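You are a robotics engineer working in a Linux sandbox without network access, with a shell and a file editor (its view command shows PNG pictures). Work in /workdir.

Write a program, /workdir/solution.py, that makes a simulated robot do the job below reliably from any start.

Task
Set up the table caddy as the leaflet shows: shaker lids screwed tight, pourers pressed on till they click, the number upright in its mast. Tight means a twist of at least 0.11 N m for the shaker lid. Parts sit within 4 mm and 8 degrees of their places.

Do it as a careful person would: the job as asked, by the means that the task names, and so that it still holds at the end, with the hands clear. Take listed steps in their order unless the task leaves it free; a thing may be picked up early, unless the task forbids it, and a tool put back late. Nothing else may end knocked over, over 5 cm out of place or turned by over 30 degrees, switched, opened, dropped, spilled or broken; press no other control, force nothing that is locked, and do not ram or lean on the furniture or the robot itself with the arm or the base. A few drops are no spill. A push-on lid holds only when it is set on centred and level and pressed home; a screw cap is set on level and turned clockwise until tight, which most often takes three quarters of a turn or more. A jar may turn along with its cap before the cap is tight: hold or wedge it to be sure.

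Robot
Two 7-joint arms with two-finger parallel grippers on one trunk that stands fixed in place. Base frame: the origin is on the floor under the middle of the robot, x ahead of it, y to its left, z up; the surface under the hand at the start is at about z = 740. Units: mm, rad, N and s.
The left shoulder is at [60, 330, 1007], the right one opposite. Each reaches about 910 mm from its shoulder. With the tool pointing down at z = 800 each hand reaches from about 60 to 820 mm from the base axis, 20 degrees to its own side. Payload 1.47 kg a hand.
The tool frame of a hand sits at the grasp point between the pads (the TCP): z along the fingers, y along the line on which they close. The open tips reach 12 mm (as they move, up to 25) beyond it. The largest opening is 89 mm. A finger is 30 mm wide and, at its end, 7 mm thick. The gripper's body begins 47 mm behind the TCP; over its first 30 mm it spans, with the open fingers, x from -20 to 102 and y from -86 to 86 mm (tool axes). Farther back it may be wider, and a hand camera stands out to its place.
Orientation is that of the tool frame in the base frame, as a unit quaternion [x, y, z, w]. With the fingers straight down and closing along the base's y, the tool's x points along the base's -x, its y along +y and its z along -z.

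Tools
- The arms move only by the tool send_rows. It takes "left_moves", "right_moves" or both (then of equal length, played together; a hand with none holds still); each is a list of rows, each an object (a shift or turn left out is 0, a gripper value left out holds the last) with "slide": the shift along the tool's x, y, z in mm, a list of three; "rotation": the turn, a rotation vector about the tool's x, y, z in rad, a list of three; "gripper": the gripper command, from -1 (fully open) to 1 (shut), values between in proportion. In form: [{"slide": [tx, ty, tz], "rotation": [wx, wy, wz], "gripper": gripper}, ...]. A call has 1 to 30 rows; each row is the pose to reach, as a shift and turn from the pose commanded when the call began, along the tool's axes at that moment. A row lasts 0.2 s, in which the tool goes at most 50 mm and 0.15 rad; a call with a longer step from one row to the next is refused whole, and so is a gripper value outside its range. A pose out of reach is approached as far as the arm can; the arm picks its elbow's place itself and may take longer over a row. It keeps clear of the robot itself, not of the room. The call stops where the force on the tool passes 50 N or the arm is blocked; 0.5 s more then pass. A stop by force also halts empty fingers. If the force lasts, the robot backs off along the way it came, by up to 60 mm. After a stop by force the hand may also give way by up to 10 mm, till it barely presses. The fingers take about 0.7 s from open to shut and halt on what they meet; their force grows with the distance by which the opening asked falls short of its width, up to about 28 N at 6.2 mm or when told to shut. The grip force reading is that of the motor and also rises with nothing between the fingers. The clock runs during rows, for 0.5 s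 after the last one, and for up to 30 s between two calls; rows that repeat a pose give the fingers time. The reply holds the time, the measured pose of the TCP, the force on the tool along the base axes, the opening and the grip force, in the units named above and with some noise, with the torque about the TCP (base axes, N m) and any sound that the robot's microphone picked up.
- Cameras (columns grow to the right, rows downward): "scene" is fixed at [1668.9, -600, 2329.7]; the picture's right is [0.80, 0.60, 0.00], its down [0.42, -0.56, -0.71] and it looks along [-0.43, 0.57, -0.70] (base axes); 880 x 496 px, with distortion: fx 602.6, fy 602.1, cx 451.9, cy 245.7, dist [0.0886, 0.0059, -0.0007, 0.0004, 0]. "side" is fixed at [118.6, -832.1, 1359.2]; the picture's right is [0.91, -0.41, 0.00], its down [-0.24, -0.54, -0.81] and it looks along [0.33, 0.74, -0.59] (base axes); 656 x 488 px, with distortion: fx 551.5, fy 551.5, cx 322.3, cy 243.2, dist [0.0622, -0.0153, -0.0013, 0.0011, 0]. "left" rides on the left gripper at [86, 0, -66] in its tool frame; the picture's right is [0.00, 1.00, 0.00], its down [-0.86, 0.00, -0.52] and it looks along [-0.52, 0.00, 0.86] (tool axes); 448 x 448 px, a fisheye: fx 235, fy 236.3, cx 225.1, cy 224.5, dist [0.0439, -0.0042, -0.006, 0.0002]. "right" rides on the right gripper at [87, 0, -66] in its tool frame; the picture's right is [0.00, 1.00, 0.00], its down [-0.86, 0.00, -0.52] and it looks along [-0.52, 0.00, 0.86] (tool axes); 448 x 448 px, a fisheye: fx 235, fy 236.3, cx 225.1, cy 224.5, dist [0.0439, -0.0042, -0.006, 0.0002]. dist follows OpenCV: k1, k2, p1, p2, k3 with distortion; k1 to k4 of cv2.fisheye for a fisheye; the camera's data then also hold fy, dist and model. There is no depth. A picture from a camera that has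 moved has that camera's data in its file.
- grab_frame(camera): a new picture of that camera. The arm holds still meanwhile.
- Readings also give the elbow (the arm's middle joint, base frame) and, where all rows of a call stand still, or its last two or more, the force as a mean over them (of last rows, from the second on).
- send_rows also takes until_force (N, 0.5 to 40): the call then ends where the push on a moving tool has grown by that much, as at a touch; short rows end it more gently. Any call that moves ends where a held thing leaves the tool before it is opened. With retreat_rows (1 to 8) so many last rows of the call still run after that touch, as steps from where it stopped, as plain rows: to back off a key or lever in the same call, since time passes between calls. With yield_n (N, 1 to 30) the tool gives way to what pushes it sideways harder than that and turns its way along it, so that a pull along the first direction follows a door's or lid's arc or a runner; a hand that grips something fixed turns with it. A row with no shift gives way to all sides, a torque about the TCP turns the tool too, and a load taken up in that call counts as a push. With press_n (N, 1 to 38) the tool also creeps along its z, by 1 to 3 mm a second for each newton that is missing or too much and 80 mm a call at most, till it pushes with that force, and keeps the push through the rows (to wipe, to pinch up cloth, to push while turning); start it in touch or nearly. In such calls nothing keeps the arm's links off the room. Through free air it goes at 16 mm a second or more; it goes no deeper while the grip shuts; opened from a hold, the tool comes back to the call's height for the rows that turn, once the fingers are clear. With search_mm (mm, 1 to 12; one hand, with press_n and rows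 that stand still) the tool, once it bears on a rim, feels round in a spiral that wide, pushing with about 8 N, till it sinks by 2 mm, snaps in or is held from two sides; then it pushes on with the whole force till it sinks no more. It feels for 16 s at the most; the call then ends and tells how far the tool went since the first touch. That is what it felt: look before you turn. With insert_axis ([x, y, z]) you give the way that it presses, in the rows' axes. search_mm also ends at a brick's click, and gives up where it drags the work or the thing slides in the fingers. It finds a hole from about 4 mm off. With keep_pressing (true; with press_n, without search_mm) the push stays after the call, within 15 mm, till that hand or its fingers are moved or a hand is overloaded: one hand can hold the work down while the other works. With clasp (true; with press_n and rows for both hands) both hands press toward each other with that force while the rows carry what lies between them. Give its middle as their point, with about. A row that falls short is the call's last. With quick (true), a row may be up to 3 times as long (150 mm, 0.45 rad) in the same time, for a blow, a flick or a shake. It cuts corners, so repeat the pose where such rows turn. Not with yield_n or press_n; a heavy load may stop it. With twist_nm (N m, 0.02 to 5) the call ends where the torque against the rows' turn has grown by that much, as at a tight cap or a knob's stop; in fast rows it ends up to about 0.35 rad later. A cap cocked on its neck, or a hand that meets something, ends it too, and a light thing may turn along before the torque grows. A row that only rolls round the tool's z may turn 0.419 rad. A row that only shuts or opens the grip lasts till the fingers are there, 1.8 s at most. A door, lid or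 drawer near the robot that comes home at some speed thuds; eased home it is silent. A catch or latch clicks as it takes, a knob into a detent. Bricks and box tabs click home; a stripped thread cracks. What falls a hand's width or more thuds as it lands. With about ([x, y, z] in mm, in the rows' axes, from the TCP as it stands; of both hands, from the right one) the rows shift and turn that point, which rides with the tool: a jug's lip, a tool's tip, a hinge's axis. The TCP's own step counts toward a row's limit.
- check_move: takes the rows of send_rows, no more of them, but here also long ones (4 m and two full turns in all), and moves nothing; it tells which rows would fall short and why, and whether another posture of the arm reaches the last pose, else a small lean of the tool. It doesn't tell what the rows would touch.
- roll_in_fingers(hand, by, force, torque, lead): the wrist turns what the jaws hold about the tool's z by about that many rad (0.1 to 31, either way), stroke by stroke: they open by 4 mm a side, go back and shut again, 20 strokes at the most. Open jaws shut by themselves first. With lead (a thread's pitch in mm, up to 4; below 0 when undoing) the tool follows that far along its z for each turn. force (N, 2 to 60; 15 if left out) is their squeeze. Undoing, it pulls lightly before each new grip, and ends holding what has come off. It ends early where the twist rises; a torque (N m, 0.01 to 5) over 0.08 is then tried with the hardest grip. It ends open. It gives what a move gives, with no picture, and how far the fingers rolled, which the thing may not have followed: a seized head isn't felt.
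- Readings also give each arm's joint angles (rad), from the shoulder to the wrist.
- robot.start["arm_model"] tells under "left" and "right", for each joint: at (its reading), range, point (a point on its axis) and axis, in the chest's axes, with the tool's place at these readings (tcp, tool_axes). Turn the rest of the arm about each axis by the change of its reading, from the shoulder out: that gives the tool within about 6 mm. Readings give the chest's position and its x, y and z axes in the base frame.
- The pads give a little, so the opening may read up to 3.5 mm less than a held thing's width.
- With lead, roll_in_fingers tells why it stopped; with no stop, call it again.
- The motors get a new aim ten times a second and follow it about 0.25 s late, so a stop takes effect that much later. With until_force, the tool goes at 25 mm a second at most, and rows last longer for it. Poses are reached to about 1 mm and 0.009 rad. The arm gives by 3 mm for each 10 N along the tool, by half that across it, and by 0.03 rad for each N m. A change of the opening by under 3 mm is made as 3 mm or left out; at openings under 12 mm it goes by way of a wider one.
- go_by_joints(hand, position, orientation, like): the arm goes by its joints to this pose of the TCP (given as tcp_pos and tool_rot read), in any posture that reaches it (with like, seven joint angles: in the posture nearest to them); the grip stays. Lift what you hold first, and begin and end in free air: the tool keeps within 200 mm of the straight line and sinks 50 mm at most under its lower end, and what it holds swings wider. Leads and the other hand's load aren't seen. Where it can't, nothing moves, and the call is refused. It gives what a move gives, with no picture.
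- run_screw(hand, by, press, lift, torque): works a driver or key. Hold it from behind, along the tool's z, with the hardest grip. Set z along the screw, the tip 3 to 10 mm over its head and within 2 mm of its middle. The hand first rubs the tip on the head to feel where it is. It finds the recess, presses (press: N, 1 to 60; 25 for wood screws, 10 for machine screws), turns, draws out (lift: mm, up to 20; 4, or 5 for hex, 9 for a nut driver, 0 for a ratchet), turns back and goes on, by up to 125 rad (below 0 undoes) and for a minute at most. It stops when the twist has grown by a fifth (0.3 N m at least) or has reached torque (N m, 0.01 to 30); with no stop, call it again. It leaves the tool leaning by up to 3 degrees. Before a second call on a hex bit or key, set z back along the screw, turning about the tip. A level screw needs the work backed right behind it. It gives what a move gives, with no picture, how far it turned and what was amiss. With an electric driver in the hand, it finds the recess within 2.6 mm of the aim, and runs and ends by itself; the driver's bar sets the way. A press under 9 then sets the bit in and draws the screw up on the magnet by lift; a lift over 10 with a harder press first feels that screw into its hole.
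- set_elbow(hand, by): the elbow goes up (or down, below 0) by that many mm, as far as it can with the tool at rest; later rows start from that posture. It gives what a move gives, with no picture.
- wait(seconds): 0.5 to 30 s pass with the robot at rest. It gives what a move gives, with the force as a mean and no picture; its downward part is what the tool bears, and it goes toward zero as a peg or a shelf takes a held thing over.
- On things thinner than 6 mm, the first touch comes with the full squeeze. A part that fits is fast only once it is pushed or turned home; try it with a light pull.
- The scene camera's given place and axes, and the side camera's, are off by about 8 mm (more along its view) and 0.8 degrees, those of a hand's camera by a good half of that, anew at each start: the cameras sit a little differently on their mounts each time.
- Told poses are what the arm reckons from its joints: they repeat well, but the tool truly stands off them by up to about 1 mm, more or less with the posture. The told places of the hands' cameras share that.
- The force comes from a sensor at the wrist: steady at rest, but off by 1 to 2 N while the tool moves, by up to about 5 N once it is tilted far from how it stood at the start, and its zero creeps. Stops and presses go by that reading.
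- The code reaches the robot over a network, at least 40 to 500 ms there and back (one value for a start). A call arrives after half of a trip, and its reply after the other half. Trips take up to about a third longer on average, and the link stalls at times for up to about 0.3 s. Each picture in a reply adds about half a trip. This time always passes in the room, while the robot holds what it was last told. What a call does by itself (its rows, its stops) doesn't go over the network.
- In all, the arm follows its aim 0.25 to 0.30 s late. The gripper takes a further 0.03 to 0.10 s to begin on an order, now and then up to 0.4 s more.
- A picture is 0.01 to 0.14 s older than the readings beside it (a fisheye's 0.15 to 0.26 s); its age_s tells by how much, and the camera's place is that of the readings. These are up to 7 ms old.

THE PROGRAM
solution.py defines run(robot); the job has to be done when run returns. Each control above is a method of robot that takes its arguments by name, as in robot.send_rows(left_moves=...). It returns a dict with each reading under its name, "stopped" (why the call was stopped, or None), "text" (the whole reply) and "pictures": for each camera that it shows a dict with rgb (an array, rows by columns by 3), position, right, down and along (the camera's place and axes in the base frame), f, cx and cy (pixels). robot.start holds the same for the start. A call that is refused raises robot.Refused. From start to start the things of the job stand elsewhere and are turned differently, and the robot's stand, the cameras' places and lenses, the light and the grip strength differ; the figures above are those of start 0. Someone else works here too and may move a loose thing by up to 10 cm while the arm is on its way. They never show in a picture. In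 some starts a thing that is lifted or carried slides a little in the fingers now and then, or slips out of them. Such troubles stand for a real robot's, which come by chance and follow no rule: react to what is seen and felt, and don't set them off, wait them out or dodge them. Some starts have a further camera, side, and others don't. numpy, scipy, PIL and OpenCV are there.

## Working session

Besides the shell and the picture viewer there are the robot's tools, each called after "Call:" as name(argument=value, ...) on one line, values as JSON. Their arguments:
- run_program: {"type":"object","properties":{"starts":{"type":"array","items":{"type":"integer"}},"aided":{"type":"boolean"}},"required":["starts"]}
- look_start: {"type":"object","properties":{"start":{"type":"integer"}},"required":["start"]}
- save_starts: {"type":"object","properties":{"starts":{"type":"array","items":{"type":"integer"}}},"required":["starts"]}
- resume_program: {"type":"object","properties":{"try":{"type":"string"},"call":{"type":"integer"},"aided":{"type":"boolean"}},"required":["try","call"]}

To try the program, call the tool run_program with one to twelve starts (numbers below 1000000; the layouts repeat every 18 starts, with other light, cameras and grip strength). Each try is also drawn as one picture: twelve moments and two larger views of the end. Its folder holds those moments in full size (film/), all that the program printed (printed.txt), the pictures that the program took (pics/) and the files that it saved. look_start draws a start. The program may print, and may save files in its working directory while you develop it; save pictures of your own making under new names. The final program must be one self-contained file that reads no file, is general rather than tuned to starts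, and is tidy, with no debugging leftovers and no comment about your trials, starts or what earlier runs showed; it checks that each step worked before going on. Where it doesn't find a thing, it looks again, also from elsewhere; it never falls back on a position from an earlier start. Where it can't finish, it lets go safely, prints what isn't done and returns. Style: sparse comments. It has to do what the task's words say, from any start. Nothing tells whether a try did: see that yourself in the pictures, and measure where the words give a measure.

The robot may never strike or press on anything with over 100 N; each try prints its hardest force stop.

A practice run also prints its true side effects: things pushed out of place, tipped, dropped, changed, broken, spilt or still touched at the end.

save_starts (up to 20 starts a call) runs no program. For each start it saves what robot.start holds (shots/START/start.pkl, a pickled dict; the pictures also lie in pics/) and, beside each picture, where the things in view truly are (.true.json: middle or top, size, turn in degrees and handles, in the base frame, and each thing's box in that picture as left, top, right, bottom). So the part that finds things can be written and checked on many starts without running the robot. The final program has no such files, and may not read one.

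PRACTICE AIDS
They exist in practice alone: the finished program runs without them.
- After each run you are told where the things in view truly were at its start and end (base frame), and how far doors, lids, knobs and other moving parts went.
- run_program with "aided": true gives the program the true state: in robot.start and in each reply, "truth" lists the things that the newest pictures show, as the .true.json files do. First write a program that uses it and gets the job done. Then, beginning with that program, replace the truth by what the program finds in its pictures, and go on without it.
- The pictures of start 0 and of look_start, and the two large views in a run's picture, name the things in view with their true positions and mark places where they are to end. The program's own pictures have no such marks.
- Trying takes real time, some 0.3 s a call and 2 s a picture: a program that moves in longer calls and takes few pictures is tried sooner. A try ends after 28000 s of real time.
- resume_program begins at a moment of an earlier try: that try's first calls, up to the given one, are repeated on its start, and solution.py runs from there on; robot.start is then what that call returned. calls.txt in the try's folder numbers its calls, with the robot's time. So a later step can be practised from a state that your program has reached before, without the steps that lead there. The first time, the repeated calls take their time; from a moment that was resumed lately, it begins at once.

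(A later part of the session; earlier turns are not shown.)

Call:
run_program(starts=[0], aided=true)

```text
start 0: the program ran to its end; ended at 133 s after 96 calls; force stops 1, the hardest at 56 N; side effects: none; picture: runs/004_start0/film.png
truly, at the start (base frame, mm): table caddy middle [349.0, -108.0, 756.0], turned 173.0 degrees; cheese shaker middle [357.0, 268.0, 777.0], turned 34.0 degrees; chili shaker middle [524.0, 119.0, 777.0], turned 66.0 degrees; herb shaker middle [332.0, 129.0, 777.0], turned -65.0 degrees; oil cruet middle [370.0, 25.0, 793.0], turned 67.0 degrees; vinegar cruet middle [510.0, -9.0, 793.0], turned -47.0 degrees; number mast middle [503.0, -245.0, 815.0], turned -96.0 degrees; table number card middle [494.0, -330.0, 776.0], turned -96.0 degrees; shaker lid middle [322.0, -335.0, 749.0], turned -35.0 degrees; shaker lid middle [577.0, -235.0, 749.0], turned 84.0 degrees; shaker lid middle [410.0, -291.0, 749.0], turned -101.0 degrees; pourer middle [300.0, -265.0, 755.0], turned 7.0 degrees; pourer middle [383.0, -478.0, 755.0], turned 168.0 degrees; caddy leaflet middle [692.0, 30.0, 873.0], turned -88.0 degrees; number holder middle [499.0, -290.0, 751.0], turned -96.0 degrees
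truly, at the end (base frame, mm): table caddy middle [332.0, -175.0, 756.0], turned 172.0 degrees; cheese shaker middle [357.0, 268.0, 777.0], turned 34.0 degrees; chili shaker middle [524.0, 119.0, 777.0], turned 66.0 degrees; herb shaker middle [372.0, 116.0, 777.0], turned -66.0 degrees; oil cruet middle [370.0, 25.0, 793.0], turned 67.0 degrees; vinegar cruet middle [510.0, -9.0, 793.0], turned -47.0 degrees; number mast middle [503.0, -245.0, 815.0], turned -96.0 degrees; table number card middle [494.0, -330.0, 776.0], turned -96.0 degrees; shaker lid middle [322.0, -335.0, 749.0], turned -35.0 degrees; shaker lid middle [577.0, -235.0, 749.0], turned 84.0 degrees; shaker lid middle [410.0, -291.0, 749.0], turned -101.0 degrees; pourer middle [300.0, -265.0, 755.0], turned 7.0 degrees; pourer middle [383.0, -478.0, 755.0], turned 168.0 degrees; number holder middle [499.0, -290.0, 751.0], turned -96.0 degrees; caddy leaflet middle [692.0, 30.0, 873.0], turned -88.0 degrees
69.5, 900.4] q=[0.652, 0.758, 0.0, -0.002] F=[-0.2, 0.1, 0.2] T=[-0.02, -0.03, -0.01] w=88.8 gf=0.1 j7=-3.061  {'left hand out of reach, approached as far as the arm can': 'row 1 (row 1: joint 2, 7 at its end (1 is at the shoulder); short by 16.0 mm and 0.07 rad)'}
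go         t=106.9 l p=[420.0, 128.3, 899.8] q=[0.003, 1.0, 0.003, -0.002] F=[-0.4, 0.2, 0.1] T=[-0.02, -0.07, 0.0] w=88.8 gf=0.0 j7=-1.7  
go         t=109.4 l p=[419.8, 129.5, 849.4] q=[0.002, 0.924, 0.004, 0.383] F=[-0.4, 0.0, 0.0] T=[0.02, -0.04, 0.01] w=88.8 gf=0.1 j7=-1.401  
go         t=111.5 l p=[459.8, 121.7, 856.3] q=[-0.001, 0.887, -0.006, 0.463] F=[0.4, 0.3, -0.1] T=[0.0, -0.02, -0.01] w=88.8 gf=0.0 j7=-1.347 stopped in row 4 (left hand): the force on the tool passed its limit at 56 N (the readings are from after the stop); the commanded pose is now the measured one {'stops so far': '1, the hardest at 56 N', 'stopped in row 4 (left hand)': 'the force on the tool passed its limit at 56 N (the readings are from after the stop); the commanded pose is now the measured one'}
go         t=113.8 l p=[437.8, 9.3, 880.3] q=[0.002, 0.837, 0.0, 0.547] F=[-0.5, 0.0, -0.2] T=[0.02, -0.05, 0.01] w=88.8 gf=0.1 j7=-1.147  {'stops so far': '1, the hardest at 56 N'}
go         t=117.2 l p=[436.1, 99.4, 999.9] q=[0.004, 1.0, -0.003, 0.009] F=[0.2, 0.1, -0.1] T=[-0.01, 0.02, 0.0] w=88.8 gf=0.0 j7=-1.651  {'stops so far': '1, the hardest at 56 N'}
go         t=121.0 l p=[433.3, -16.2, 1045.1] q=[0.564, 0.686, -0.318, 0.331] F=[0.0, 0.0, -0.1] T=[0.0, 0.0, 0.0] w=88.8 gf=0.0 j7=-3.063  {'left hand out of reach, approached as far as the arm can': 'row 14 (row 14: joint 2, 7 at its end (1 is at the shoulder); short by 6.0 mm and 0.087 rad)', 'stops so far': '1, the hardest at 56 N'}
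go         t=122.9 r p=[440.1, -249.6, 979.6] q=[0.0, 1.0, -0.001, -0.001] F=[-0.1, -0.2, 0.1] T=[0.02, 0.01, 0.0] w=88.8 gf=0.0 j7=2.841  {'stops so far': '1, the hardest at 56 N'}
go         t=127.2 r p=[440.1, -250.1, 979.8] q=[0.708, -0.706, 0.0, 0.001] F=[-0.2, 0.1, -0.1] T=[-0.02, -0.01, 0.0] w=88.8 gf=0.0 j7=1.473  {'stops so far': '1, the hardest at 56 N'}
grip       t=129.8 r p=[440.1, -250.1, 979.8] q=[0.708, -0.707, 0.001, 0.001] F=[0.0, 0.2, 0.1] T=[-0.04, 0.02, 0.01] w=49.7 gf=0.1 j7=1.475  {'stops so far': '1, the hardest at 56 N'}
grip       t=132.0 r p=[440.1, -250.0, 979.8] q=[0.708, -0.707, 0.001, 0.001] F=[0.0, 0.0, -0.1] T=[-0.02, 0.03, 0.0] w=0.0 gf=20.8 j7=1.475  {'stops so far': '1, the hardest at 56 N'}
```

```bash
cd /workdir; cut -c1-230 runs/004_start0/printed.txt; ls runs/004_start0; python3 -c "
import pickle
L=pickle.load(open('runs/004_start0/log.pkl','rb'))
for i,e in enumerate(L): print(i,e['cam'],e['tag'],[(t['name'][:5],t['centre'][:2],t['yaw']) for t in e['truth'] if t['name'] in('table caddy','herb shaker')])
"
```

```text
go         t=2.6 l p=[399.9, 250.1, 999.8] q=[0.0, 1.0, -0.001, 0.0] F=[0.1, -0.1, 0.0] T=[0.01, 0.0, 0.01] w=88.8 gf=0.0 j7=-2.84  
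go         t=5.3 r p=[399.9, -107.6, 899.9] q=[0.001, 1.0, 0.0, -0.001] F=[-0.2, -0.1, -0.2] T=[0.0, -0.03, 0.0] w=88.8 gf=0.1 j7=3.039  
go         t=7.3 r p=[379.5, -108.3, 830.1] q=[0.001, 1.0, 0.0, -0.001] F=[0.1, 0.1, 0.1] T=[-0.02, 0.03, 0.01] w=88.8 gf=0.0 j7=3.0  
go         t=9.3 r p=[319.6, -108.4, 830.0] q=[0.001, 1.0, 0.0, 0.0] F=[-0.2, -0.2, 0.1] T=[0.02, 0.0, 0.01] w=88.8 gf=0.1 j7=3.063  
go         t=11.7 r p=[399.8, -108.6, 950.7] q=[0.001, 0.992, 0.002, 0.129] F=[0.1, -0.1, 0.2] T=[0.01, 0.03, 0.0] w=88.8 gf=0.0 j7=3.056  
go         t=15.0 r p=[380.4, -79.6, 950.5] q=[-0.383, 0.924, 0.0, -0.001] F=[0.3, 0.0, 0.1] T=[-0.01, 0.05, 0.01] w=88.8 gf=0.1 j7=2.459  
go         t=18.1 r p=[348.1, -60.0, 950.5] q=[0.708, -0.707, 0.0, -0.001] F=[-0.2, 0.1, -0.1] T=[-0.03, -0.01, 0.01] w=88.8 gf=0.1 j7=1.836  
go         t=20.2 r p=[348.6, -59.8, 900.4] q=[-0.707, 0.707, 0.0, 0.001] F=[0.2, 0.1, 0.2] T=[-0.01, 0.04, 0.0] w=88.8 gf=0.0 j7=1.834  
go         t=22.2 r p=[348.7, -108.0, 950.6] q=[-0.707, 0.707, 0.0, 0.002] F=[0.0, 0.1, 0.2] T=[-0.03, 0.01, 0.0] w=88.8 gf=0.1 j7=1.737  
go         t=25.2 r p=[320.3, -79.7, 950.1] q=[0.924, -0.382, 0.002, -0.001] F=[0.1, -0.1, 0.2] T=[0.01, 0.03, 0.01] w=88.8 gf=0.0 j7=1.127  
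go         t=28.3 r p=[299.9, -107.6, 950.5] q=[1.0, 0.002, 0.0, -0.002] F=[0.3, 0.2, -0.1] T=[-0.03, 0.06, 0.01] w=88.8 gf=0.0 j7=0.38  
go         t=30.6 r p=[300.2, -108.0, 950.0] q=[0.985, 0.0, -0.175, -0.001] F=[0.1, -0.2, 0.0] T=[0.02, 0.02, 0.01] w=88.8 gf=0.1 j7=0.386  
go         t=33.4 r p=[400.5, -290.9, 950.1] q=[1.0, 0.002, 0.0, 0.002] F=[-0.1, 0.2, 0.1] T=[-0.05, -0.01, -0.01] w=88.8 gf=0.0 j7=-0.044  
go         t=35.3 r p=[420.5, -290.0, 950.2] q=[1.0, 0.002, 0.0, 0.002] F=[0.1, 0.1, 0.3] T=[-0.03, 0.02, 0.0] w=88.8 gf=0.1 j7=-0.023  
go         t=37.0 r p=[450.5, -330.1, 939.9] q=[0.985, 0.001, -0.171, -0.001] F=[0.0, -0.2, 0.1] T=[0.03, 0.01, -0.01] w=88.8 gf=0.0 j7=0.01  
go         t=41.2 r p=[500.3, -289.6, 940.1] q=[-0.707, 0.707, 0.0, 0.001] F=[0.0, -0.3, 0.5] T=[0.04, 0.0, 0.0] w=88.8 gf=0.1 j7=1.637  
go         t=43.4 r p=[502.9, -199.4, 940.7] q=[0.708, -0.707, 0.0, 0.0] F=[0.0, 0.0, 0.0] T=[-0.01, 0.01, 0.0] w=88.8 gf=0.1 j7=1.857  
go         t=47.8 r p=[580.2, -244.3, 940.2] q=[-0.001, 1.0, 0.0, -0.001] F=[-0.1, -0.3, 0.0] T=[0.03, -0.01, -0.01] w=88.8 gf=0.0 j7=3.056  
go         t=49.8 r p=[519.8, -244.9, 920.1] q=[-0.001, 1.0, 0.0, 0.0] F=[-0.1, -0.2, 0.4] T=[0.02, -0.01, 0.01] w=88.8 gf=0.0 j7=3.06  
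go         t=52.6 r p=[560.3, -399.9, 930.0] q=[-0.001, 1.0, 0.001, -0.001] F=[0.0, -0.1, -0.2] T=[0.02, 0.01, 0.0] w=88.8 gf=0.0 j7=2.655  
go         t=55.1 r p=[383.0, -477.7, 929.7] q=[-0.001, 1.0, 0.001, 0.0] F=[0.0, -0.2, 0.1] T=[0.02, 0.02, 0.0] w=88.8 gf=0.2 j7=2.3  
go         t=57.0 r p=[383.7, -477.9, 799.9] q=[-0.001, 1.0, 0.001, -0.001] F=[0.1, 0.3, 0.3] T=[-0.05, 0.01, 0.01] w=88.8 gf=0.0 j7=2.459  
go         t=60.9 r p=[383.3, -477.5, 789.7] q=[-0.631, 0.776, 0.002, 0.001] F=[0.0, 0.0, 0.0] T=[-0.02, 0.0, 0.0] w=88.8 gf=0.1 j7=1.278  
go         t=62.9 r p=[383.0, -427.7, 790.4] q=[-0.63, 0.777, 0.001, 0.001] F=[0.0, 0.1, 0.3] T=[-0.03, 0.0, 0.0] w=88.8 gf=0.1 j7=1.239  
go         t=66.8 r p=[450.4, -499.6, 799.8] q=[-0.001, 1.0, 0.003, 0.002] F=[-0.1, -0.2, 0.2] T=[0.01, 0.01, 0.0] w=88.8 gf=0.0 j7=2.993  
grip       t=67.9 r p=[450.2, -499.5, 799.8] q=[-0.001, 1.0, 0.002, 0.001] F=[-0.1, 0.3, 0.2] T=[-0.06, 0.0, 0.01] w=88.8 gf=0.0 j7=2.993  
grip       t=69.7 r p=[450.2, -499.5, 799.8] q=[-0.001, 1.0, 0.002, 0.001] F=[0.0, 0.1, 0.6] T=[-0.03, 0.02, 0.01] w=69.9 gf=0.3 j7=2.993  
grip       t=71.5 r p=[450.2, -499.5, 799.8] q=[-0.001, 1.0, 0.002, 0.001] F=[-0.2, 0.2, 0.3] T=[-0.05, -0.01, 0.0] w=49.9 gf=0.1 j7=2.993  
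grip       t=73.4 r p=[450.2, -499.5, 799.8] q=[-0.001, 1.0, 0.002, 0.001] F=[0.0, 0.3, 0.3] T=[-0.07, 0.01, 0.0] w=29.9 gf=0.0 j7=2.993  
grip       t=75.3 r p=[450.2, -499.5, 799.8] q=[-0.001, 1.0, 0.002, 0.001] F=[-0.1, 0.1, 0.4] T=[-0.04, 0.0, 0.01] w=14.7 gf=0.0 j7=2.993  
grip       t=77.2 r p=[450.2, -499.5, 799.8] q=[-0.001, 1.0, 0.002, 0.001] F=[0.0, 0.1, 0.3] T=[-0.04, 0.01, 0.0] w=0.0 gf=22.3 j7=2.993  
grip       t=79.5 r p=[450.2, -499.5, 799.8] q=[-0.001, 1.0, 0.002, 0.001] F=[-0.2, 0.1, 0.2] T=[-0.04, -0.01, 0.0] w=88.8 gf=0.0 j7=2.993  
go         t=81.9 r p=[400.1, -399.7, 999.9] q=[0.0, 1.0, 0.0, -0.001] F=[-0.1, 0.1, 0.2] T=[-0.04, 0.0, 0.0] w=88.8 gf=0.0 j7=2.525  
go         t=84.0 l p=[331.3, 128.5, 899.7] q=[0.0, 1.0, 0.001, 0.0] F=[0.0, 0.3, 0.0] T=[-0.02, -0.01, 0.0] w=88.8 gf=0.1 j7=-2.522  
go         t=86.0 l p=[332.0, 129.1, 839.7] q=[0.0, 1.0, 0.0, -0.001] F=[0.0, 0.2, 0.1] T=[-0.02, -0.01, 0.0] w=88.8 gf=0.0 j7=-2.519  
go         t=88.0 l p=[331.8, 129.1, 899.5] q=[0.0, 1.0, 0.0, 0.0] F=[0.0, 0.2, 0.0] T=[-0.02, 0.0, 0.0] w=88.8 gf=0.1 j7=-2.522  
go         t=89.8 l p=[415.2, 129.2, 879.6] q=[0.0, 1.0, 0.0, 0.0] F=[-0.1, 0.3, 0.1] T=[-0.04, -0.02, 0.0] w=88.8 gf=0.2 j7=-2.625  
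go         t=92.1 l p=[455.9, 24.3, 879.8] q=[0.0, 1.0, 0.0, 0.0] F=[-0.1, 0.2, 0.1] T=[-0.02, -0.02, -0.01] w=88.8 gf=0.1 j7=-2.473  
go         t=94.3 l p=[369.9, 24.8, 880.2] q=[0.0, 1.0, 0.0, 0.0] F=[0.0, 0.2, 0.0] T=[-0.02, -0.01, 0.0] w=88.8 gf=0.1 j7=-2.363  
go         t=98.6 l p=[395.8, 179.8, 897.6] q=[0.642, 0.767, 0.001, 0.002] F=[-0.3, 0.2, 0.0] T=[0.0, -0.03, -0.01] w=88.8 gf=0.0 j7=-3.065  {'left hand out of reach, approached as far as the arm can': 'row 12 (row 12: joint 2, 7 
go         t=100.3 l p=[395.8, 179.7, 898.2] q=[0.642, 0.766, 0.001, -0.002] F=[-0.1, 0.2, 0.0] T=[-0.02, -0.01, -0.01] w=88.8 gf=0.0 j7=-3.061  {'left hand out of reach, approached as far as the arm can': 'row 1 (row 1: joint 2, 
go         t=101.9 l p=[394.9, 178.9, 899.3] q=[0.645, 0.764, 0.001, -0.001] F=[-0.1, 0.2, 0.0] T=[-0.02, -0.02, 0.0] w=88.8 gf=0.0 j7=-3.065  {'left hand out of reach, approached as far as the arm can': 'row 1 (row 1: joint 2, 7 
go         t=103.6 l p=[394.0, 169.5, 900.4] q=[0.652, 0.758, 0.0, -0.002] F=[-0.2, 0.1, 0.2] T=[-0.02, -0.03, -0.01] w=88.8 gf=0.1 j7=-3.061  {'left hand out of reach, approached as far as the arm can': 'row 1 (row 1: joint 2, 7 
go         t=106.9 l p=[420.0, 128.3, 899.8] q=[0.003, 1.0, 0.003, -0.002] F=[-0.4, 0.2, 0.1] T=[-0.02, -0.07, 0.0] w=88.8 gf=0.0 j7=-1.7  
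go         t=109.4 l p=[419.8, 129.5, 849.4] q=[0.002, 0.924, 0.004, 0.383] F=[-0.4, 0.0, 0.0] T=[0.02, -0.04, 0.01] w=88.8 gf=0.1 j7=-1.401  
go         t=111.5 l p=[459.8, 121.7, 856.3] q=[-0.001, 0.887, -0.006, 0.463] F=[0.4, 0.3, -0.1] T=[0.0, -0.02, -0.01] w=88.8 gf=0.0 j7=-1.347 stopped in row 4 (left hand): the force on the tool passed its limit at 56 N (the readi
go         t=113.8 l p=[437.8, 9.3, 880.3] q=[0.002, 0.837, 0.0, 0.547] F=[-0.5, 0.0, -0.2] T=[0.02, -0.05, 0.01] w=88.8 gf=0.1 j7=-1.147  {'stops so far': '1, the hardest at 56 N'}
go         t=117.2 l p=[436.1, 99.4, 999.9] q=[0.004, 1.0, -0.003, 0.009] F=[0.2, 0.1, -0.1] T=[-0.01, 0.02, 0.0] w=88.8 gf=0.0 j7=-1.651  {'stops so far': '1, the hardest at 56 N'}
go         t=121.0 l p=[433.3, -16.2, 1045.1] q=[0.564, 0.686, -0.318, 0.331] F=[0.0, 0.0, -0.1] T=[0.0, 0.0, 0.0] w=88.8 gf=0.0 j7=-3.063  {'left hand out of reach, approached as far as the arm can': 'row 14 (row 14: joint 2, 7 a
go         t=122.9 r p=[440.1, -249.6, 979.6] q=[0.0, 1.0, -0.001, -0.001] F=[-0.1, -0.2, 0.1] T=[0.02, 0.01, 0.0] w=88.8 gf=0.0 j7=2.841  {'stops so far': '1, the hardest at 56 N'}
go         t=127.2 r p=[440.1, -250.1, 979.8] q=[0.708, -0.706, 0.0, 0.001] F=[-0.2, 0.1, -0.1] T=[-0.02, -0.01, 0.0] w=88.8 gf=0.0 j7=1.473  {'stops so far': '1, the hardest at 56 N'}
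grip       t=129.8 r p=[440.1, -250.1, 979.8] q=[0.708, -0.707, 0.001, 0.001] F=[0.0, 0.2, 0.1] T=[-0.04, 0.02, 0.01] w=49.7 gf=0.1 j7=1.475  {'stops so far': '1, the hardest at 56 N'}
grip       t=132.0 r p=[440.1, -250.0, 979.8] q=[0.708, -0.707, 0.001, 0.001] F=[0.0, 0.0, -0.1] T=[-0.02, 0.03, 0.0] w=0.0 gf=20.8 j7=1.475  {'stops so far': '1, the hardest at 56 N'}
calls.txt
film
film.png
log.pkl
pics
printed.txt
solution.py
0 right caddy [('table', [349.0, -108.0], 173.0), ('herb ', [332.0, 129.0], -65.0)]
1 right caddy [('table', [332.0, -175.0], 172.0), ('herb ', [332.0, 129.0], -65.0)]
2 right caddy [('table', [332.0, -175.0], 172.0), ('herb ', [332.0, 129.0], -65.0)]
3 right caddy [('table', [332.0, -175.0], 172.0), ('herb ', [332.0, 129.0], -65.0)]
4 right caddy [('table', [332.0, -175.0], 172.0), ('herb ', [332.0, 129.0], -65.0)]
5 right caddy [('table', [332.0, -175.0], 172.0), ('herb ', [332.0, 129.0], -65.0)]
6 right caddy [('table', [332.0, -175.0], 172.0), ('herb ', [332.0, 129.0], -65.0)]
7 right caddy [('table', [332.0, -175.0], 172.0), ('herb ', [332.0, 129.0], -65.0)]
8 right caddy [('table', [332.0, -175.0], 172.0), ('herb ', [332.0, 129.0], -65.0)]
9 right caddy [('table', [332.0, -175.0], 172.0), ('herb ', [332.0, 129.0], -65.0)]
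10 right caddy [('table', [332.0, -175.0], 172.0), ('herb ', [332.0, 129.0], -65.0)]
11 right lid [('table', [332.0, -175.0], 172.0), ('herb ', [332.0, 129.0], -65.0)]
12 right cardback [('table', [332.0, -175.0], 172.0), ('herb ', [332.0, 129.0], -65.0)]
13 right holder [('table', [332.0, -175.0], 172.0), ('herb ', [332.0, 129.0], -65.0)]
14 right holder [('table', [332.0, -175.0], 172.0), ('herb ', [332.0, 129.0], -65.0)]
15 right holder [('table', [332.0, -175.0], 172.0), ('herb ', [332.0, 129.0], -65.0)]
16 right holder [('table', [332.0, -175.0], 172.0), ('herb ', [332.0, 129.0], -65.0)]
17 right holder [('table', [332.0, -175.0], 172.0), ('herb ', [332.0, 129.0], -65.0)]
18 right pourer [('table', [332.0, -175.0], 172.0), ('herb ', [332.0, 129.0], -65.0)]
19 right pourer [('table', [332.0, -175.0], 172.0), ('herb ', [332.0, 129.0], -65.0)]
20 right pourer [('table', [332.0, -175.0], 172.0), ('herb ', [332.0, 129.0], -65.0)]
21 right finger [('table', [332.0, -175.0], 172.0), ('herb ', [332.0, 129.0], -65.0)]
22 right finger [('table', [332.0, -175.0], 172.0), ('herb ', [332.0, 129.0], -65.0)]
23 right finger [('table', [332.0, -175.0], 172.0), ('herb ', [332.0, 129.0], -65.0)]
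24 right finger [('table', [332.0, -175.0], 172.0), ('herb ', [332.0, 129.0], -65.0)]
25 right finger [('table', [332.0, -175.0], 172.0), ('herb ', [332.0, 129.0], -65.0)]
26 right finger [('table', [332.0, -175.0], 172.0), ('herb ', [332.0, 129.0], -65.0)]
27 left jar [('table', [332.0, -175.0], 172.0), ('herb ', [332.0, 129.0], -65.0)]
28 left jar [('table', [332.0, -175.0], 172.0), ('herb ', [332.0, 129.0], -65.0)]
29 left jar [('table', [332.0, -175.0], 172.0), ('herb ', [332.0, 129.0], -65.0)]
30 left jar [('table', [332.0, -175.0], 172.0), ('herb ', [332.0, 129.0], -65.0)]
31 left jar [('table', [332.0, -175.0], 172.0), ('herb ', [332.0, 129.0], -65.0)]
32 left jar [('table', [332.0, -175.0], 172.0), ('herb ', [332.0, 129.0], -65.0)]
33 left jar [('table', [332.0, -175.0], 172.0), ('herb ', [332.0, 129.0], -65.0)]
34 left jar [('table', [332.0, -175.0], 172.0), ('herb ', [332.0, 129.0], -65.0)]
35 left jarside [('table', [332.0, -175.0], 172.0), ('herb ', [332.0, 129.0], -65.0)]
36 left jarside [('table', [332.0, -175.0], 172.0), ('herb ', [372.0, 116.0], -66.0)]
37 left jarside [('table', [332.0, -175.0], 172.0), ('herb ', [372.0, 116.0], -66.0)]
38 left gripper [('table', [332.0, -175.0], 172.0), ('herb ', [372.0, 116.0], -66.0)]
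39 left gripper [('table', [332.0, -175.0], 172.0), ('herb ', [372.0, 116.0], -66.0)]
40 side gripper [('table', [332.0, -175.0], 172.0), ('herb ', [372.0, 116.0], -66.0)]
41 left gripper [('table', [332.0, -175.0], 172.0), ('herb ', [372.0, 116.0], -66.0)]
42 left gripper [('table', [332.0, -175.0], 172.0), ('herb ', [372.0, 116.0], -66.0)]
```

```bash
cd /workdir; cat > lm.py <<'E'
import sys,cv2,numpy as np,pickle
# lm.py run scale cols idx...
run,sc,cols=sys.argv[1],float(sys.argv[2]),int(sys.argv[3])
import glob
L=pickle.load(open(glob.glob(f'runs/{run}*')[0]+'/log.pkl','rb'))
idx=[]
for a in sys.argv[4:]:
    if a=='all': idx+=list(range(len(L)))
    elif '-' in a: idx+=list(range(int(a.split('-')[0]),min(len(L),int(a.split('-')[1])+1)))
    else: idx.append(int(a))
ims=[]
for i in idx:
    im=L[i]['pic']['rgb'][...,::-1]
    if im.shape[:2]==(448,448): im=im[::-1,::-1]
    im=cv2.resize(np.ascontiguousarray(im),None,fx=sc,fy=sc,interpolation=cv2.INTER_CUBIC if sc>1 else cv2.INTER_AREA)
    cv2.putText(im,f"{i} {L[i]['cam'][0]} {L[i]['tag']}",(4,14),0,.5,(0,255,255),1); ims.append(im)
H=max(i.shape[0] for i in ims);W=max(i.shape[1] for i in ims)
ims=[cv2.copyMakeBorder(i,0,H-i.shape[0],0,W-i.shape[1],cv2.BORDER_CONSTANT) for i in ims]
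while len(ims)%cols: ims.append(np.zeros_like(ims[0]))
cv2.imwrite('v/a.png',np.vstack([np.hstack(ims[i:i+cols]) for i in range(0,len(ims),cols)]))
E
python3 lm.py 004 1 4 12-20 35 38 39 41 42 31 32
```

```text
(no output)
```

View /workdir/v/a.png

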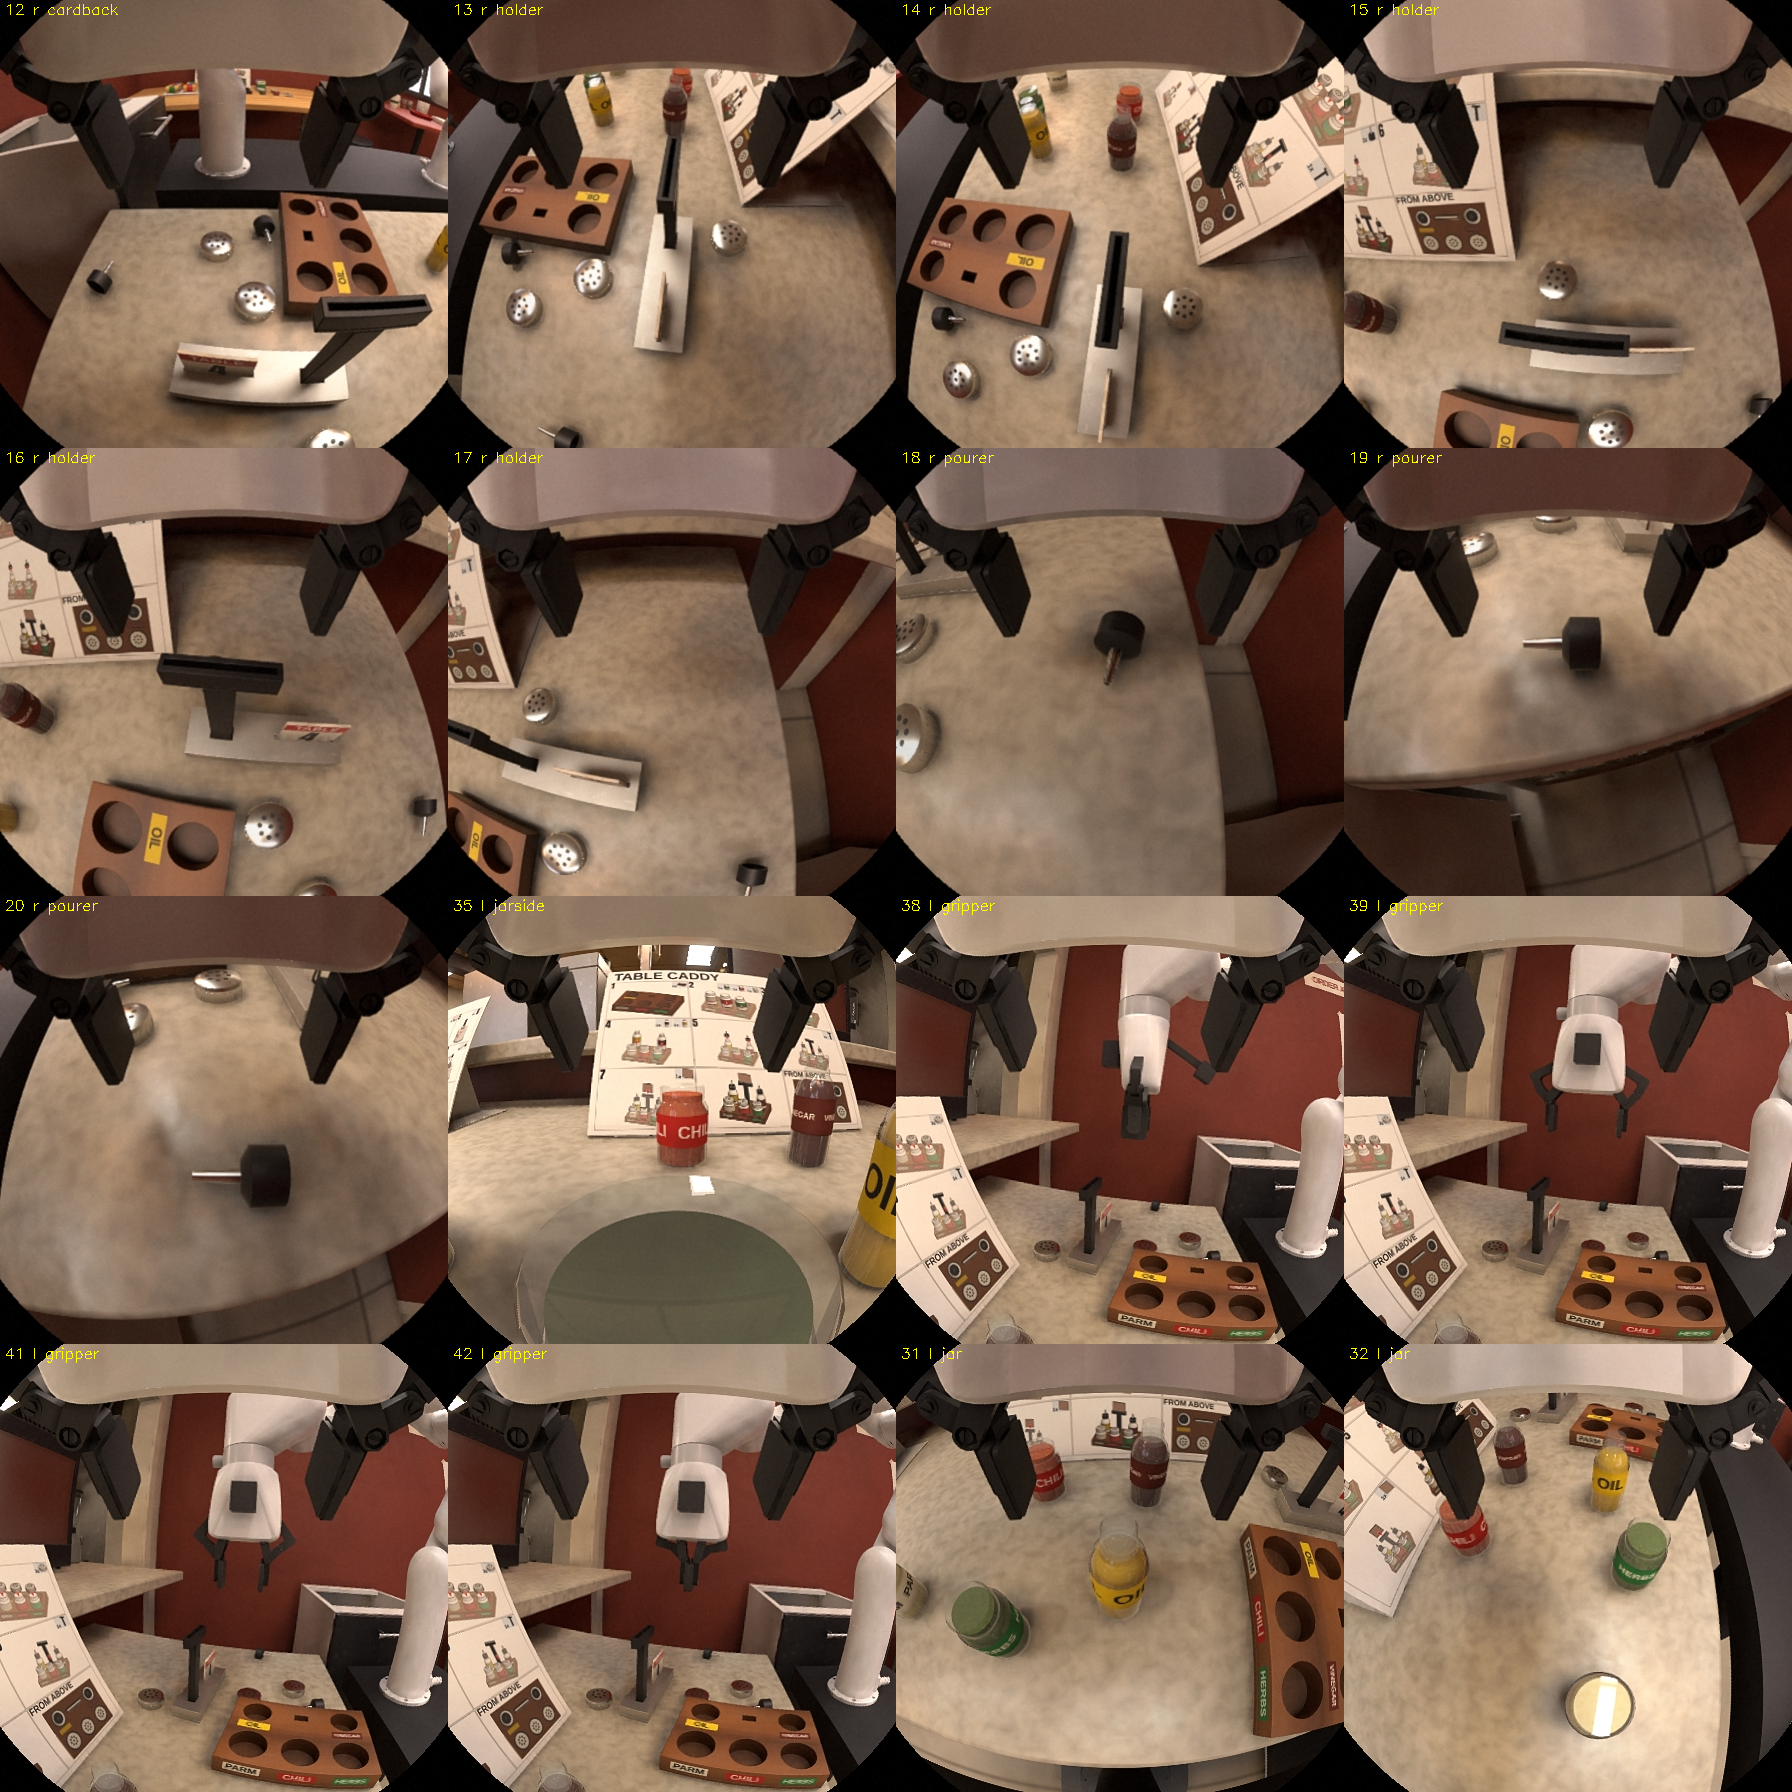

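```bash
cd /workdir; cat > dev/cam.py <<'E'
import numpy as np, cv2, pickle, glob
from scipy.spatial.transform import Rotation as Rot
from scipy.optimize import least_squares
np.set_printoptions(precision=2,suppress=True,linewidth=200)
def load(run): return pickle.load(open(glob.glob(f'/workdir/runs/{run}*')[0]+'/log.pkl','rb'))
class V:
    def __init__(s,pic,c=np.zeros(6)):
        s.pic=pic; s.rgb=pic['rgb']; A=np.array([pic['right'],pic['down'],pic['along']],float).T
        U,_,Vt=np.linalg.svd(A); s.R0=U@Vt; s.p0=np.array(pic['position'],float); s.k=np.array(pic['dist']); s.f=np.array([pic['f'],pic['fy']]); s.c=np.array([pic['cx'],pic['cy']]); s.set(c)
    def set(s,c):
        s.p=s.p0+s.R0@c[:3]; s.R=s.R0@Rot.from_rotvec(np.array(c[3:6])/100).as_matrix(); return s
    def proj(s,P):
        q=(np.asarray(P,float)-s.p)@s.R; r=np.hypot(q[...,0],q[...,1])+1e-9; t=np.arctan2(r,q[...,2]); t2=t*t; k=s.k
        td=t*(1+t2*(k[0]+t2*(k[1]+t2*(k[2]+t2*k[3])))); td=np.where(t>1.35,3,td)
        return q[...,:2]*(td/r)[...,None]*s.f+s.c
    def ray(s,uv):
        m=(np.asarray(uv,float)-s.c)/s.f; td=np.hypot(m[...,0],m[...,1])+1e-9; t=td.copy(); k=s.k
        for _ in range(8):
            t2=t*t; t=td/(1+t2*(k[0]+t2*(k[1]+t2*(k[2]+t2*k[3]))))
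        return np.concatenate([m*(np.sin(t)/td)[...,None],np.cos(t)[...,None]],-1)@s.R.T
    def hit(s,uv,z):
        d=s.ray(uv); return s.p+d*((z-s.p[2])/d[...,2])[...,None]
    def rect(s,o,ex,ey,n,m,img=None):
        j,i=np.meshgrid(np.arange(n),np.arange(m)); P=np.asarray(o,float)+j[...,None]*np.asarray(ex,float)+i[...,None]*np.asarray(ey,float)
        uv=s.proj(P).astype(np.float32)
        return cv2.remap(s.rgb if img is None else img,uv[...,0],uv[...,1],cv2.INTER_CUBIC)
def freemask():
    m=np.zeros((448,448),np.uint8); cv2.circle(m,(224,224),235,1,-1); m[350:]=0
    cv2.fillPoly(m,[np.array([[0,320],[70,300],[105,245],[150,245],[165,330],[165,448],[0,448]]),np.array([[448,320],[378,300],[343,245],[298,245],[283,330],[283,448],[448,448]])],0)
    return m
E
cat > dev/ba.py <<'E'
from cam import *
import sys,time
def matches(vs,z=740,res=1.0,x0=200,y0=-550,n=500,m=900,half=20,srch=12):
    M=freemask(); ims=[]
    for v in vs:
        g=np.log(cv2.cvtColor(v.rgb,cv2.COLOR_RGB2GRAY).astype(np.float32)+8)
        r=v.rect([x0,y0,z],[res,0,0],[0,res,0],n,m,g); k=v.rect([x0,y0,z],[res,0,0],[0,res,0],n,m,M.astype(np.float32))>.9
        j,i=np.meshgrid(np.arange(n),np.arange(m)); d=np.hypot(x0+j*res-v.p[0],y0+i*res-v.p[1]); k&=d<1.2*(v.p[2]-z)
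        r=cv2.GaussianBlur(r,(0,0),1.2)-cv2.GaussianBlur(r,(0,0),6)
        bad=cv2.dilate((abs(r)>.12).astype(np.uint8),np.ones((5,5)))>0
        ims.append((r,k,bad))
    out=[]
    for a in range(len(vs)):
        for b in range(a+1,len(vs)):
            for i in range(half+srch,m-half-srch,30):
                for j in range(half+srch,n-half-srch,30):
                    A=np.s_[i-half:i+half+1,j-half:j+half+1]; B=np.s_[i-half-srch:i+half+srch+1,j-half-srch:j+half+srch+1]
                    if not(ims[a][1][A].all() and ims[b][1][A].all()) or ims[a][2][A].any() or ims[b][2][A].any(): continue
                    c=cv2.matchTemplate(ims[b][0][B],ims[a][0][A],cv2.TM_CCOEFF_NORMED); _,mx,_,(u,w)=cv2.minMaxLoc(c)
                    if mx<.7 or min(u,w)==0 or max(u,w)==2*srch: continue
                    du=u-srch+.5*(c[w,u-1]-c[w,u+1])/(c[w,u-1]-2*mx+c[w,u+1]); dw=w-srch+.5*(c[w-1,u]-c[w+1,u])/(c[w-1,u]-2*mx+c[w+1,u])
                    out.append((a,b,vs[a].proj([x0+j*res,y0+i*res,z]),vs[b].proj([x0+(j+du)*res,y0+(i+dw)*res,z]),mx))
    return out
def solve(vs,ms,c0,freez=True):
    a=np.array([m[0] for m in ms]);b=np.array([m[1] for m in ms]);ua=np.array([m[2] for m in ms]);ub=np.array([m[3] for m in ms])
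    def res(c):
        Pa=np.zeros((len(a),3));Pb=Pa.copy()
        for i,v in enumerate(vs):
            v.set(c[:6]); Pa[a==i]=v.hit(ua[a==i],740+c[6]); Pb[b==i]=v.hit(ub[b==i],740+c[6])
        return np.r_[(Pa-Pb)[:,:2].ravel(),c[6]*(.01 if freez else 30)]
    r=least_squares(res,c0,loss='soft_l1',f_scale=.3); e=res(r.x)[:-1].reshape(-1,2)
    return r.x,e,a,b
if __name__=='__main__':
    L=load(sys.argv[1])
    for cam in('right','left'):
        idx=[i for i,e in enumerate(L) if e['cam']==cam and e['tag'] not in('finger','gripper','jarside')]
        vs=[V(L[i]['pic']) for i in idx]; c=np.zeros(7)
        for it in range(3):
            ms=matches(vs,srch=14 if it==0 else 4); c,e,a,b=solve(vs,ms,c,False); print(cam,len(ms),c,'rms',np.median(np.linalg.norm(e,axis=1)))
        c2,e2,_,_=solve(vs,ms,c,True); print(' free z',c2,np.median(np.linalg.norm(e2,axis=1)))
        for i in range(len(vs)):
            ee=np.r_[e[a==i],-e[b==i]]
            if len(ee): print('   ',idx[i],len(ee),np.median(ee,0),ee.std(0))
E
cd dev; time python3 ba.py 004
```

```text
right 1582 [-2.67  6.98 -2.46  0.44  0.33  0.32 -0.36] rms 0.5034522706145574
right 1737 [-2.58  6.82 -2.3   0.42  0.31  0.31 -0.5 ] rms 0.5035807011261847
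right 1737 [-2.57  6.81 -2.29  0.42  0.3   0.31 -0.5 ] rms 0.5099322149426037
 free z [-2.56  6.5  -1.84  0.42  0.3   0.31 -1.08] 0.5005972476763463
    0 114 [0.24 0.45] [0.35 0.38]
    1 88 [0.02 0.68] [0.41 0.46]
    2 74 [0.06 0.38] [0.37 0.5 ]
    3 229 [-0.3   0.02] [0.32 0.38]
    4 284 [-0.11  0.07] [0.4  0.42]
    5 291 [0.02 0.12] [0.36 0.37]
    6 260 [0.17 0.15] [0.34 0.42]
    7 274 [-0.23 -0.31] [0.36 0.37]
    8 243 [0.06 0.05] [0.42 0.42]
    9 182 [-0.04 -0.1 ] [0.41 0.42]
    10 81 [-0.05 -0.61] [0.35 0.4 ]
    11 216 [0.02 0.07] [0.33 0.43]
    12 93 [-0.07  0.12] [0.33 0.37]
    13 196 [0.19 0.28] [0.39 0.36]
    14 159 [ 0.02 -0.02] [0.48 0.39]
    15 231 [-0.19 -0.25] [0.4  0.35]
    16 271 [ 0.5  -0.27] [0.39 0.41]
    17 145 [-0.08 -0.08] [0.39 0.42]
    18 27 [-0.1  -0.06] [0.23 0.32]
    19 2 [-0.23 -0.23] [0.06 0.25]
    20 14 [ 0.22 -0.2 ] [0.23 0.5 ]
left 627 [-1.19 -0.9  -1.03 -0.07 -0.1  -0.47  0.  ] rms 0.2802945955913742
left 575 [-1.21 -0.84 -1.08 -0.04 -0.1  -0.44  0.  ] rms 0.2820665033283896
left 576 [-1.19 -0.83 -1.1  -0.04 -0.11 -0.45  0.  ] rms 0.28059883511838707
 free z [  -1.62  131.58 -220.97   -0.     -0.17   -0.38  256.6 ] 0.26875842613206236
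    27 162 [-0.19 -0.03] [0.33 0.24]
    28 85 [-0.05  0.01] [0.3  0.26]
    29 143 [0.25 0.02] [0.29 0.26]
    30 99 [-0.2   0.02] [0.23 0.23]
    31 69 [ 0.27 -0.01] [0.22 0.2 ]
    32 198 [-0.03  0.13] [0.23 0.2 ]
    33 198 [ 0.13 -0.06] [0.23 0.18]
    34 198 [-0.13 -0.08] [0.25 0.2 ]
real	0m14.289s
user	0m14.293s
sys	0m1.221s
```

```bash
cd /workdir/dev; cat > m1.py <<'E'
from cam import *
L=load('004'); C={'right':np.array([-2.57,6.81,-2.29,.42,.3,.31]),'left':np.array([-1.19,-.83,-1.1,-.04,-.11,-.45])}
def view(i): return V(L[i]['pic'],C[L[i]['cam']])
def grid(im,o,res,step=10,lab=20):
    im=im.copy(); H,W=im.shape[:2]; ov=im.copy()
    for k in range(-400,1200,step):
        j=int(round((k-o[0])/res[0])); i=int(round((k-o[1])/res[1]))
        if 0<=j<W: 
            cv2.line(ov,(j,0),(j,H),(0,255,255),1)
            if k%lab==0: cv2.putText(im,str(k),(j+2,12),0,.4,(0,255,0),1);cv2.putText(ov,str(k),(j+2,12),0,.4,(0,255,0),1)
        if 0<=i<H: 
            cv2.line(ov,(0,i),(W,i),(0,255,255),1)
            if k%lab==0: cv2.putText(im,str(k),(2,i-2),0,.4,(0,255,0),1);cv2.putText(ov,str(k),(2,i-2),0,.4,(0,255,0),1)
    return cv2.addWeighted(im,.75,ov,.25,0)
def plane(v,c,ex,ey,xr,yr,res,g=1.):
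    ex=np.array(ex,float);ey=np.array(ey,float)
    im=v.rect(np.array(c)+ex*xr[0]+ey*yr[1],ex*res,-ey*res,int((xr[1]-xr[0])/res),int((yr[1]-yr[0])/res))
    im=np.clip(255*(im/255.)**(1/g),0,255).astype(np.uint8)
    return grid(im,(xr[0],yr[1]),(res,-res))
def d(a): return np.array([np.cos(np.radians(a)),np.sin(np.radians(a)),0])
def out(ims,cols):
    H=max(i.shape[0] for i in ims);W=max(i.shape[1] for i in ims)
    ims=[cv2.copyMakeBorder(i,0,H-i.shape[0],0,W-i.shape[1],cv2.BORDER_CONSTANT) for i in ims]
    while len(ims)%cols: ims.append(np.zeros_like(ims[0]))
    cv2.imwrite('/workdir/v/a.png',np.vstack([np.hstack(ims[i:i+cols]) for i in range(0,len(ims),cols)])[...,::-1])
if __name__=='__main__':
    out([plane(view(i),[332,-175,772],d(172),d(262),(-115,115),(-80,80),.25,1.3) for i in(1,4,7,9)],2)
E
python3 m1.py
```

```text
(no output)
```

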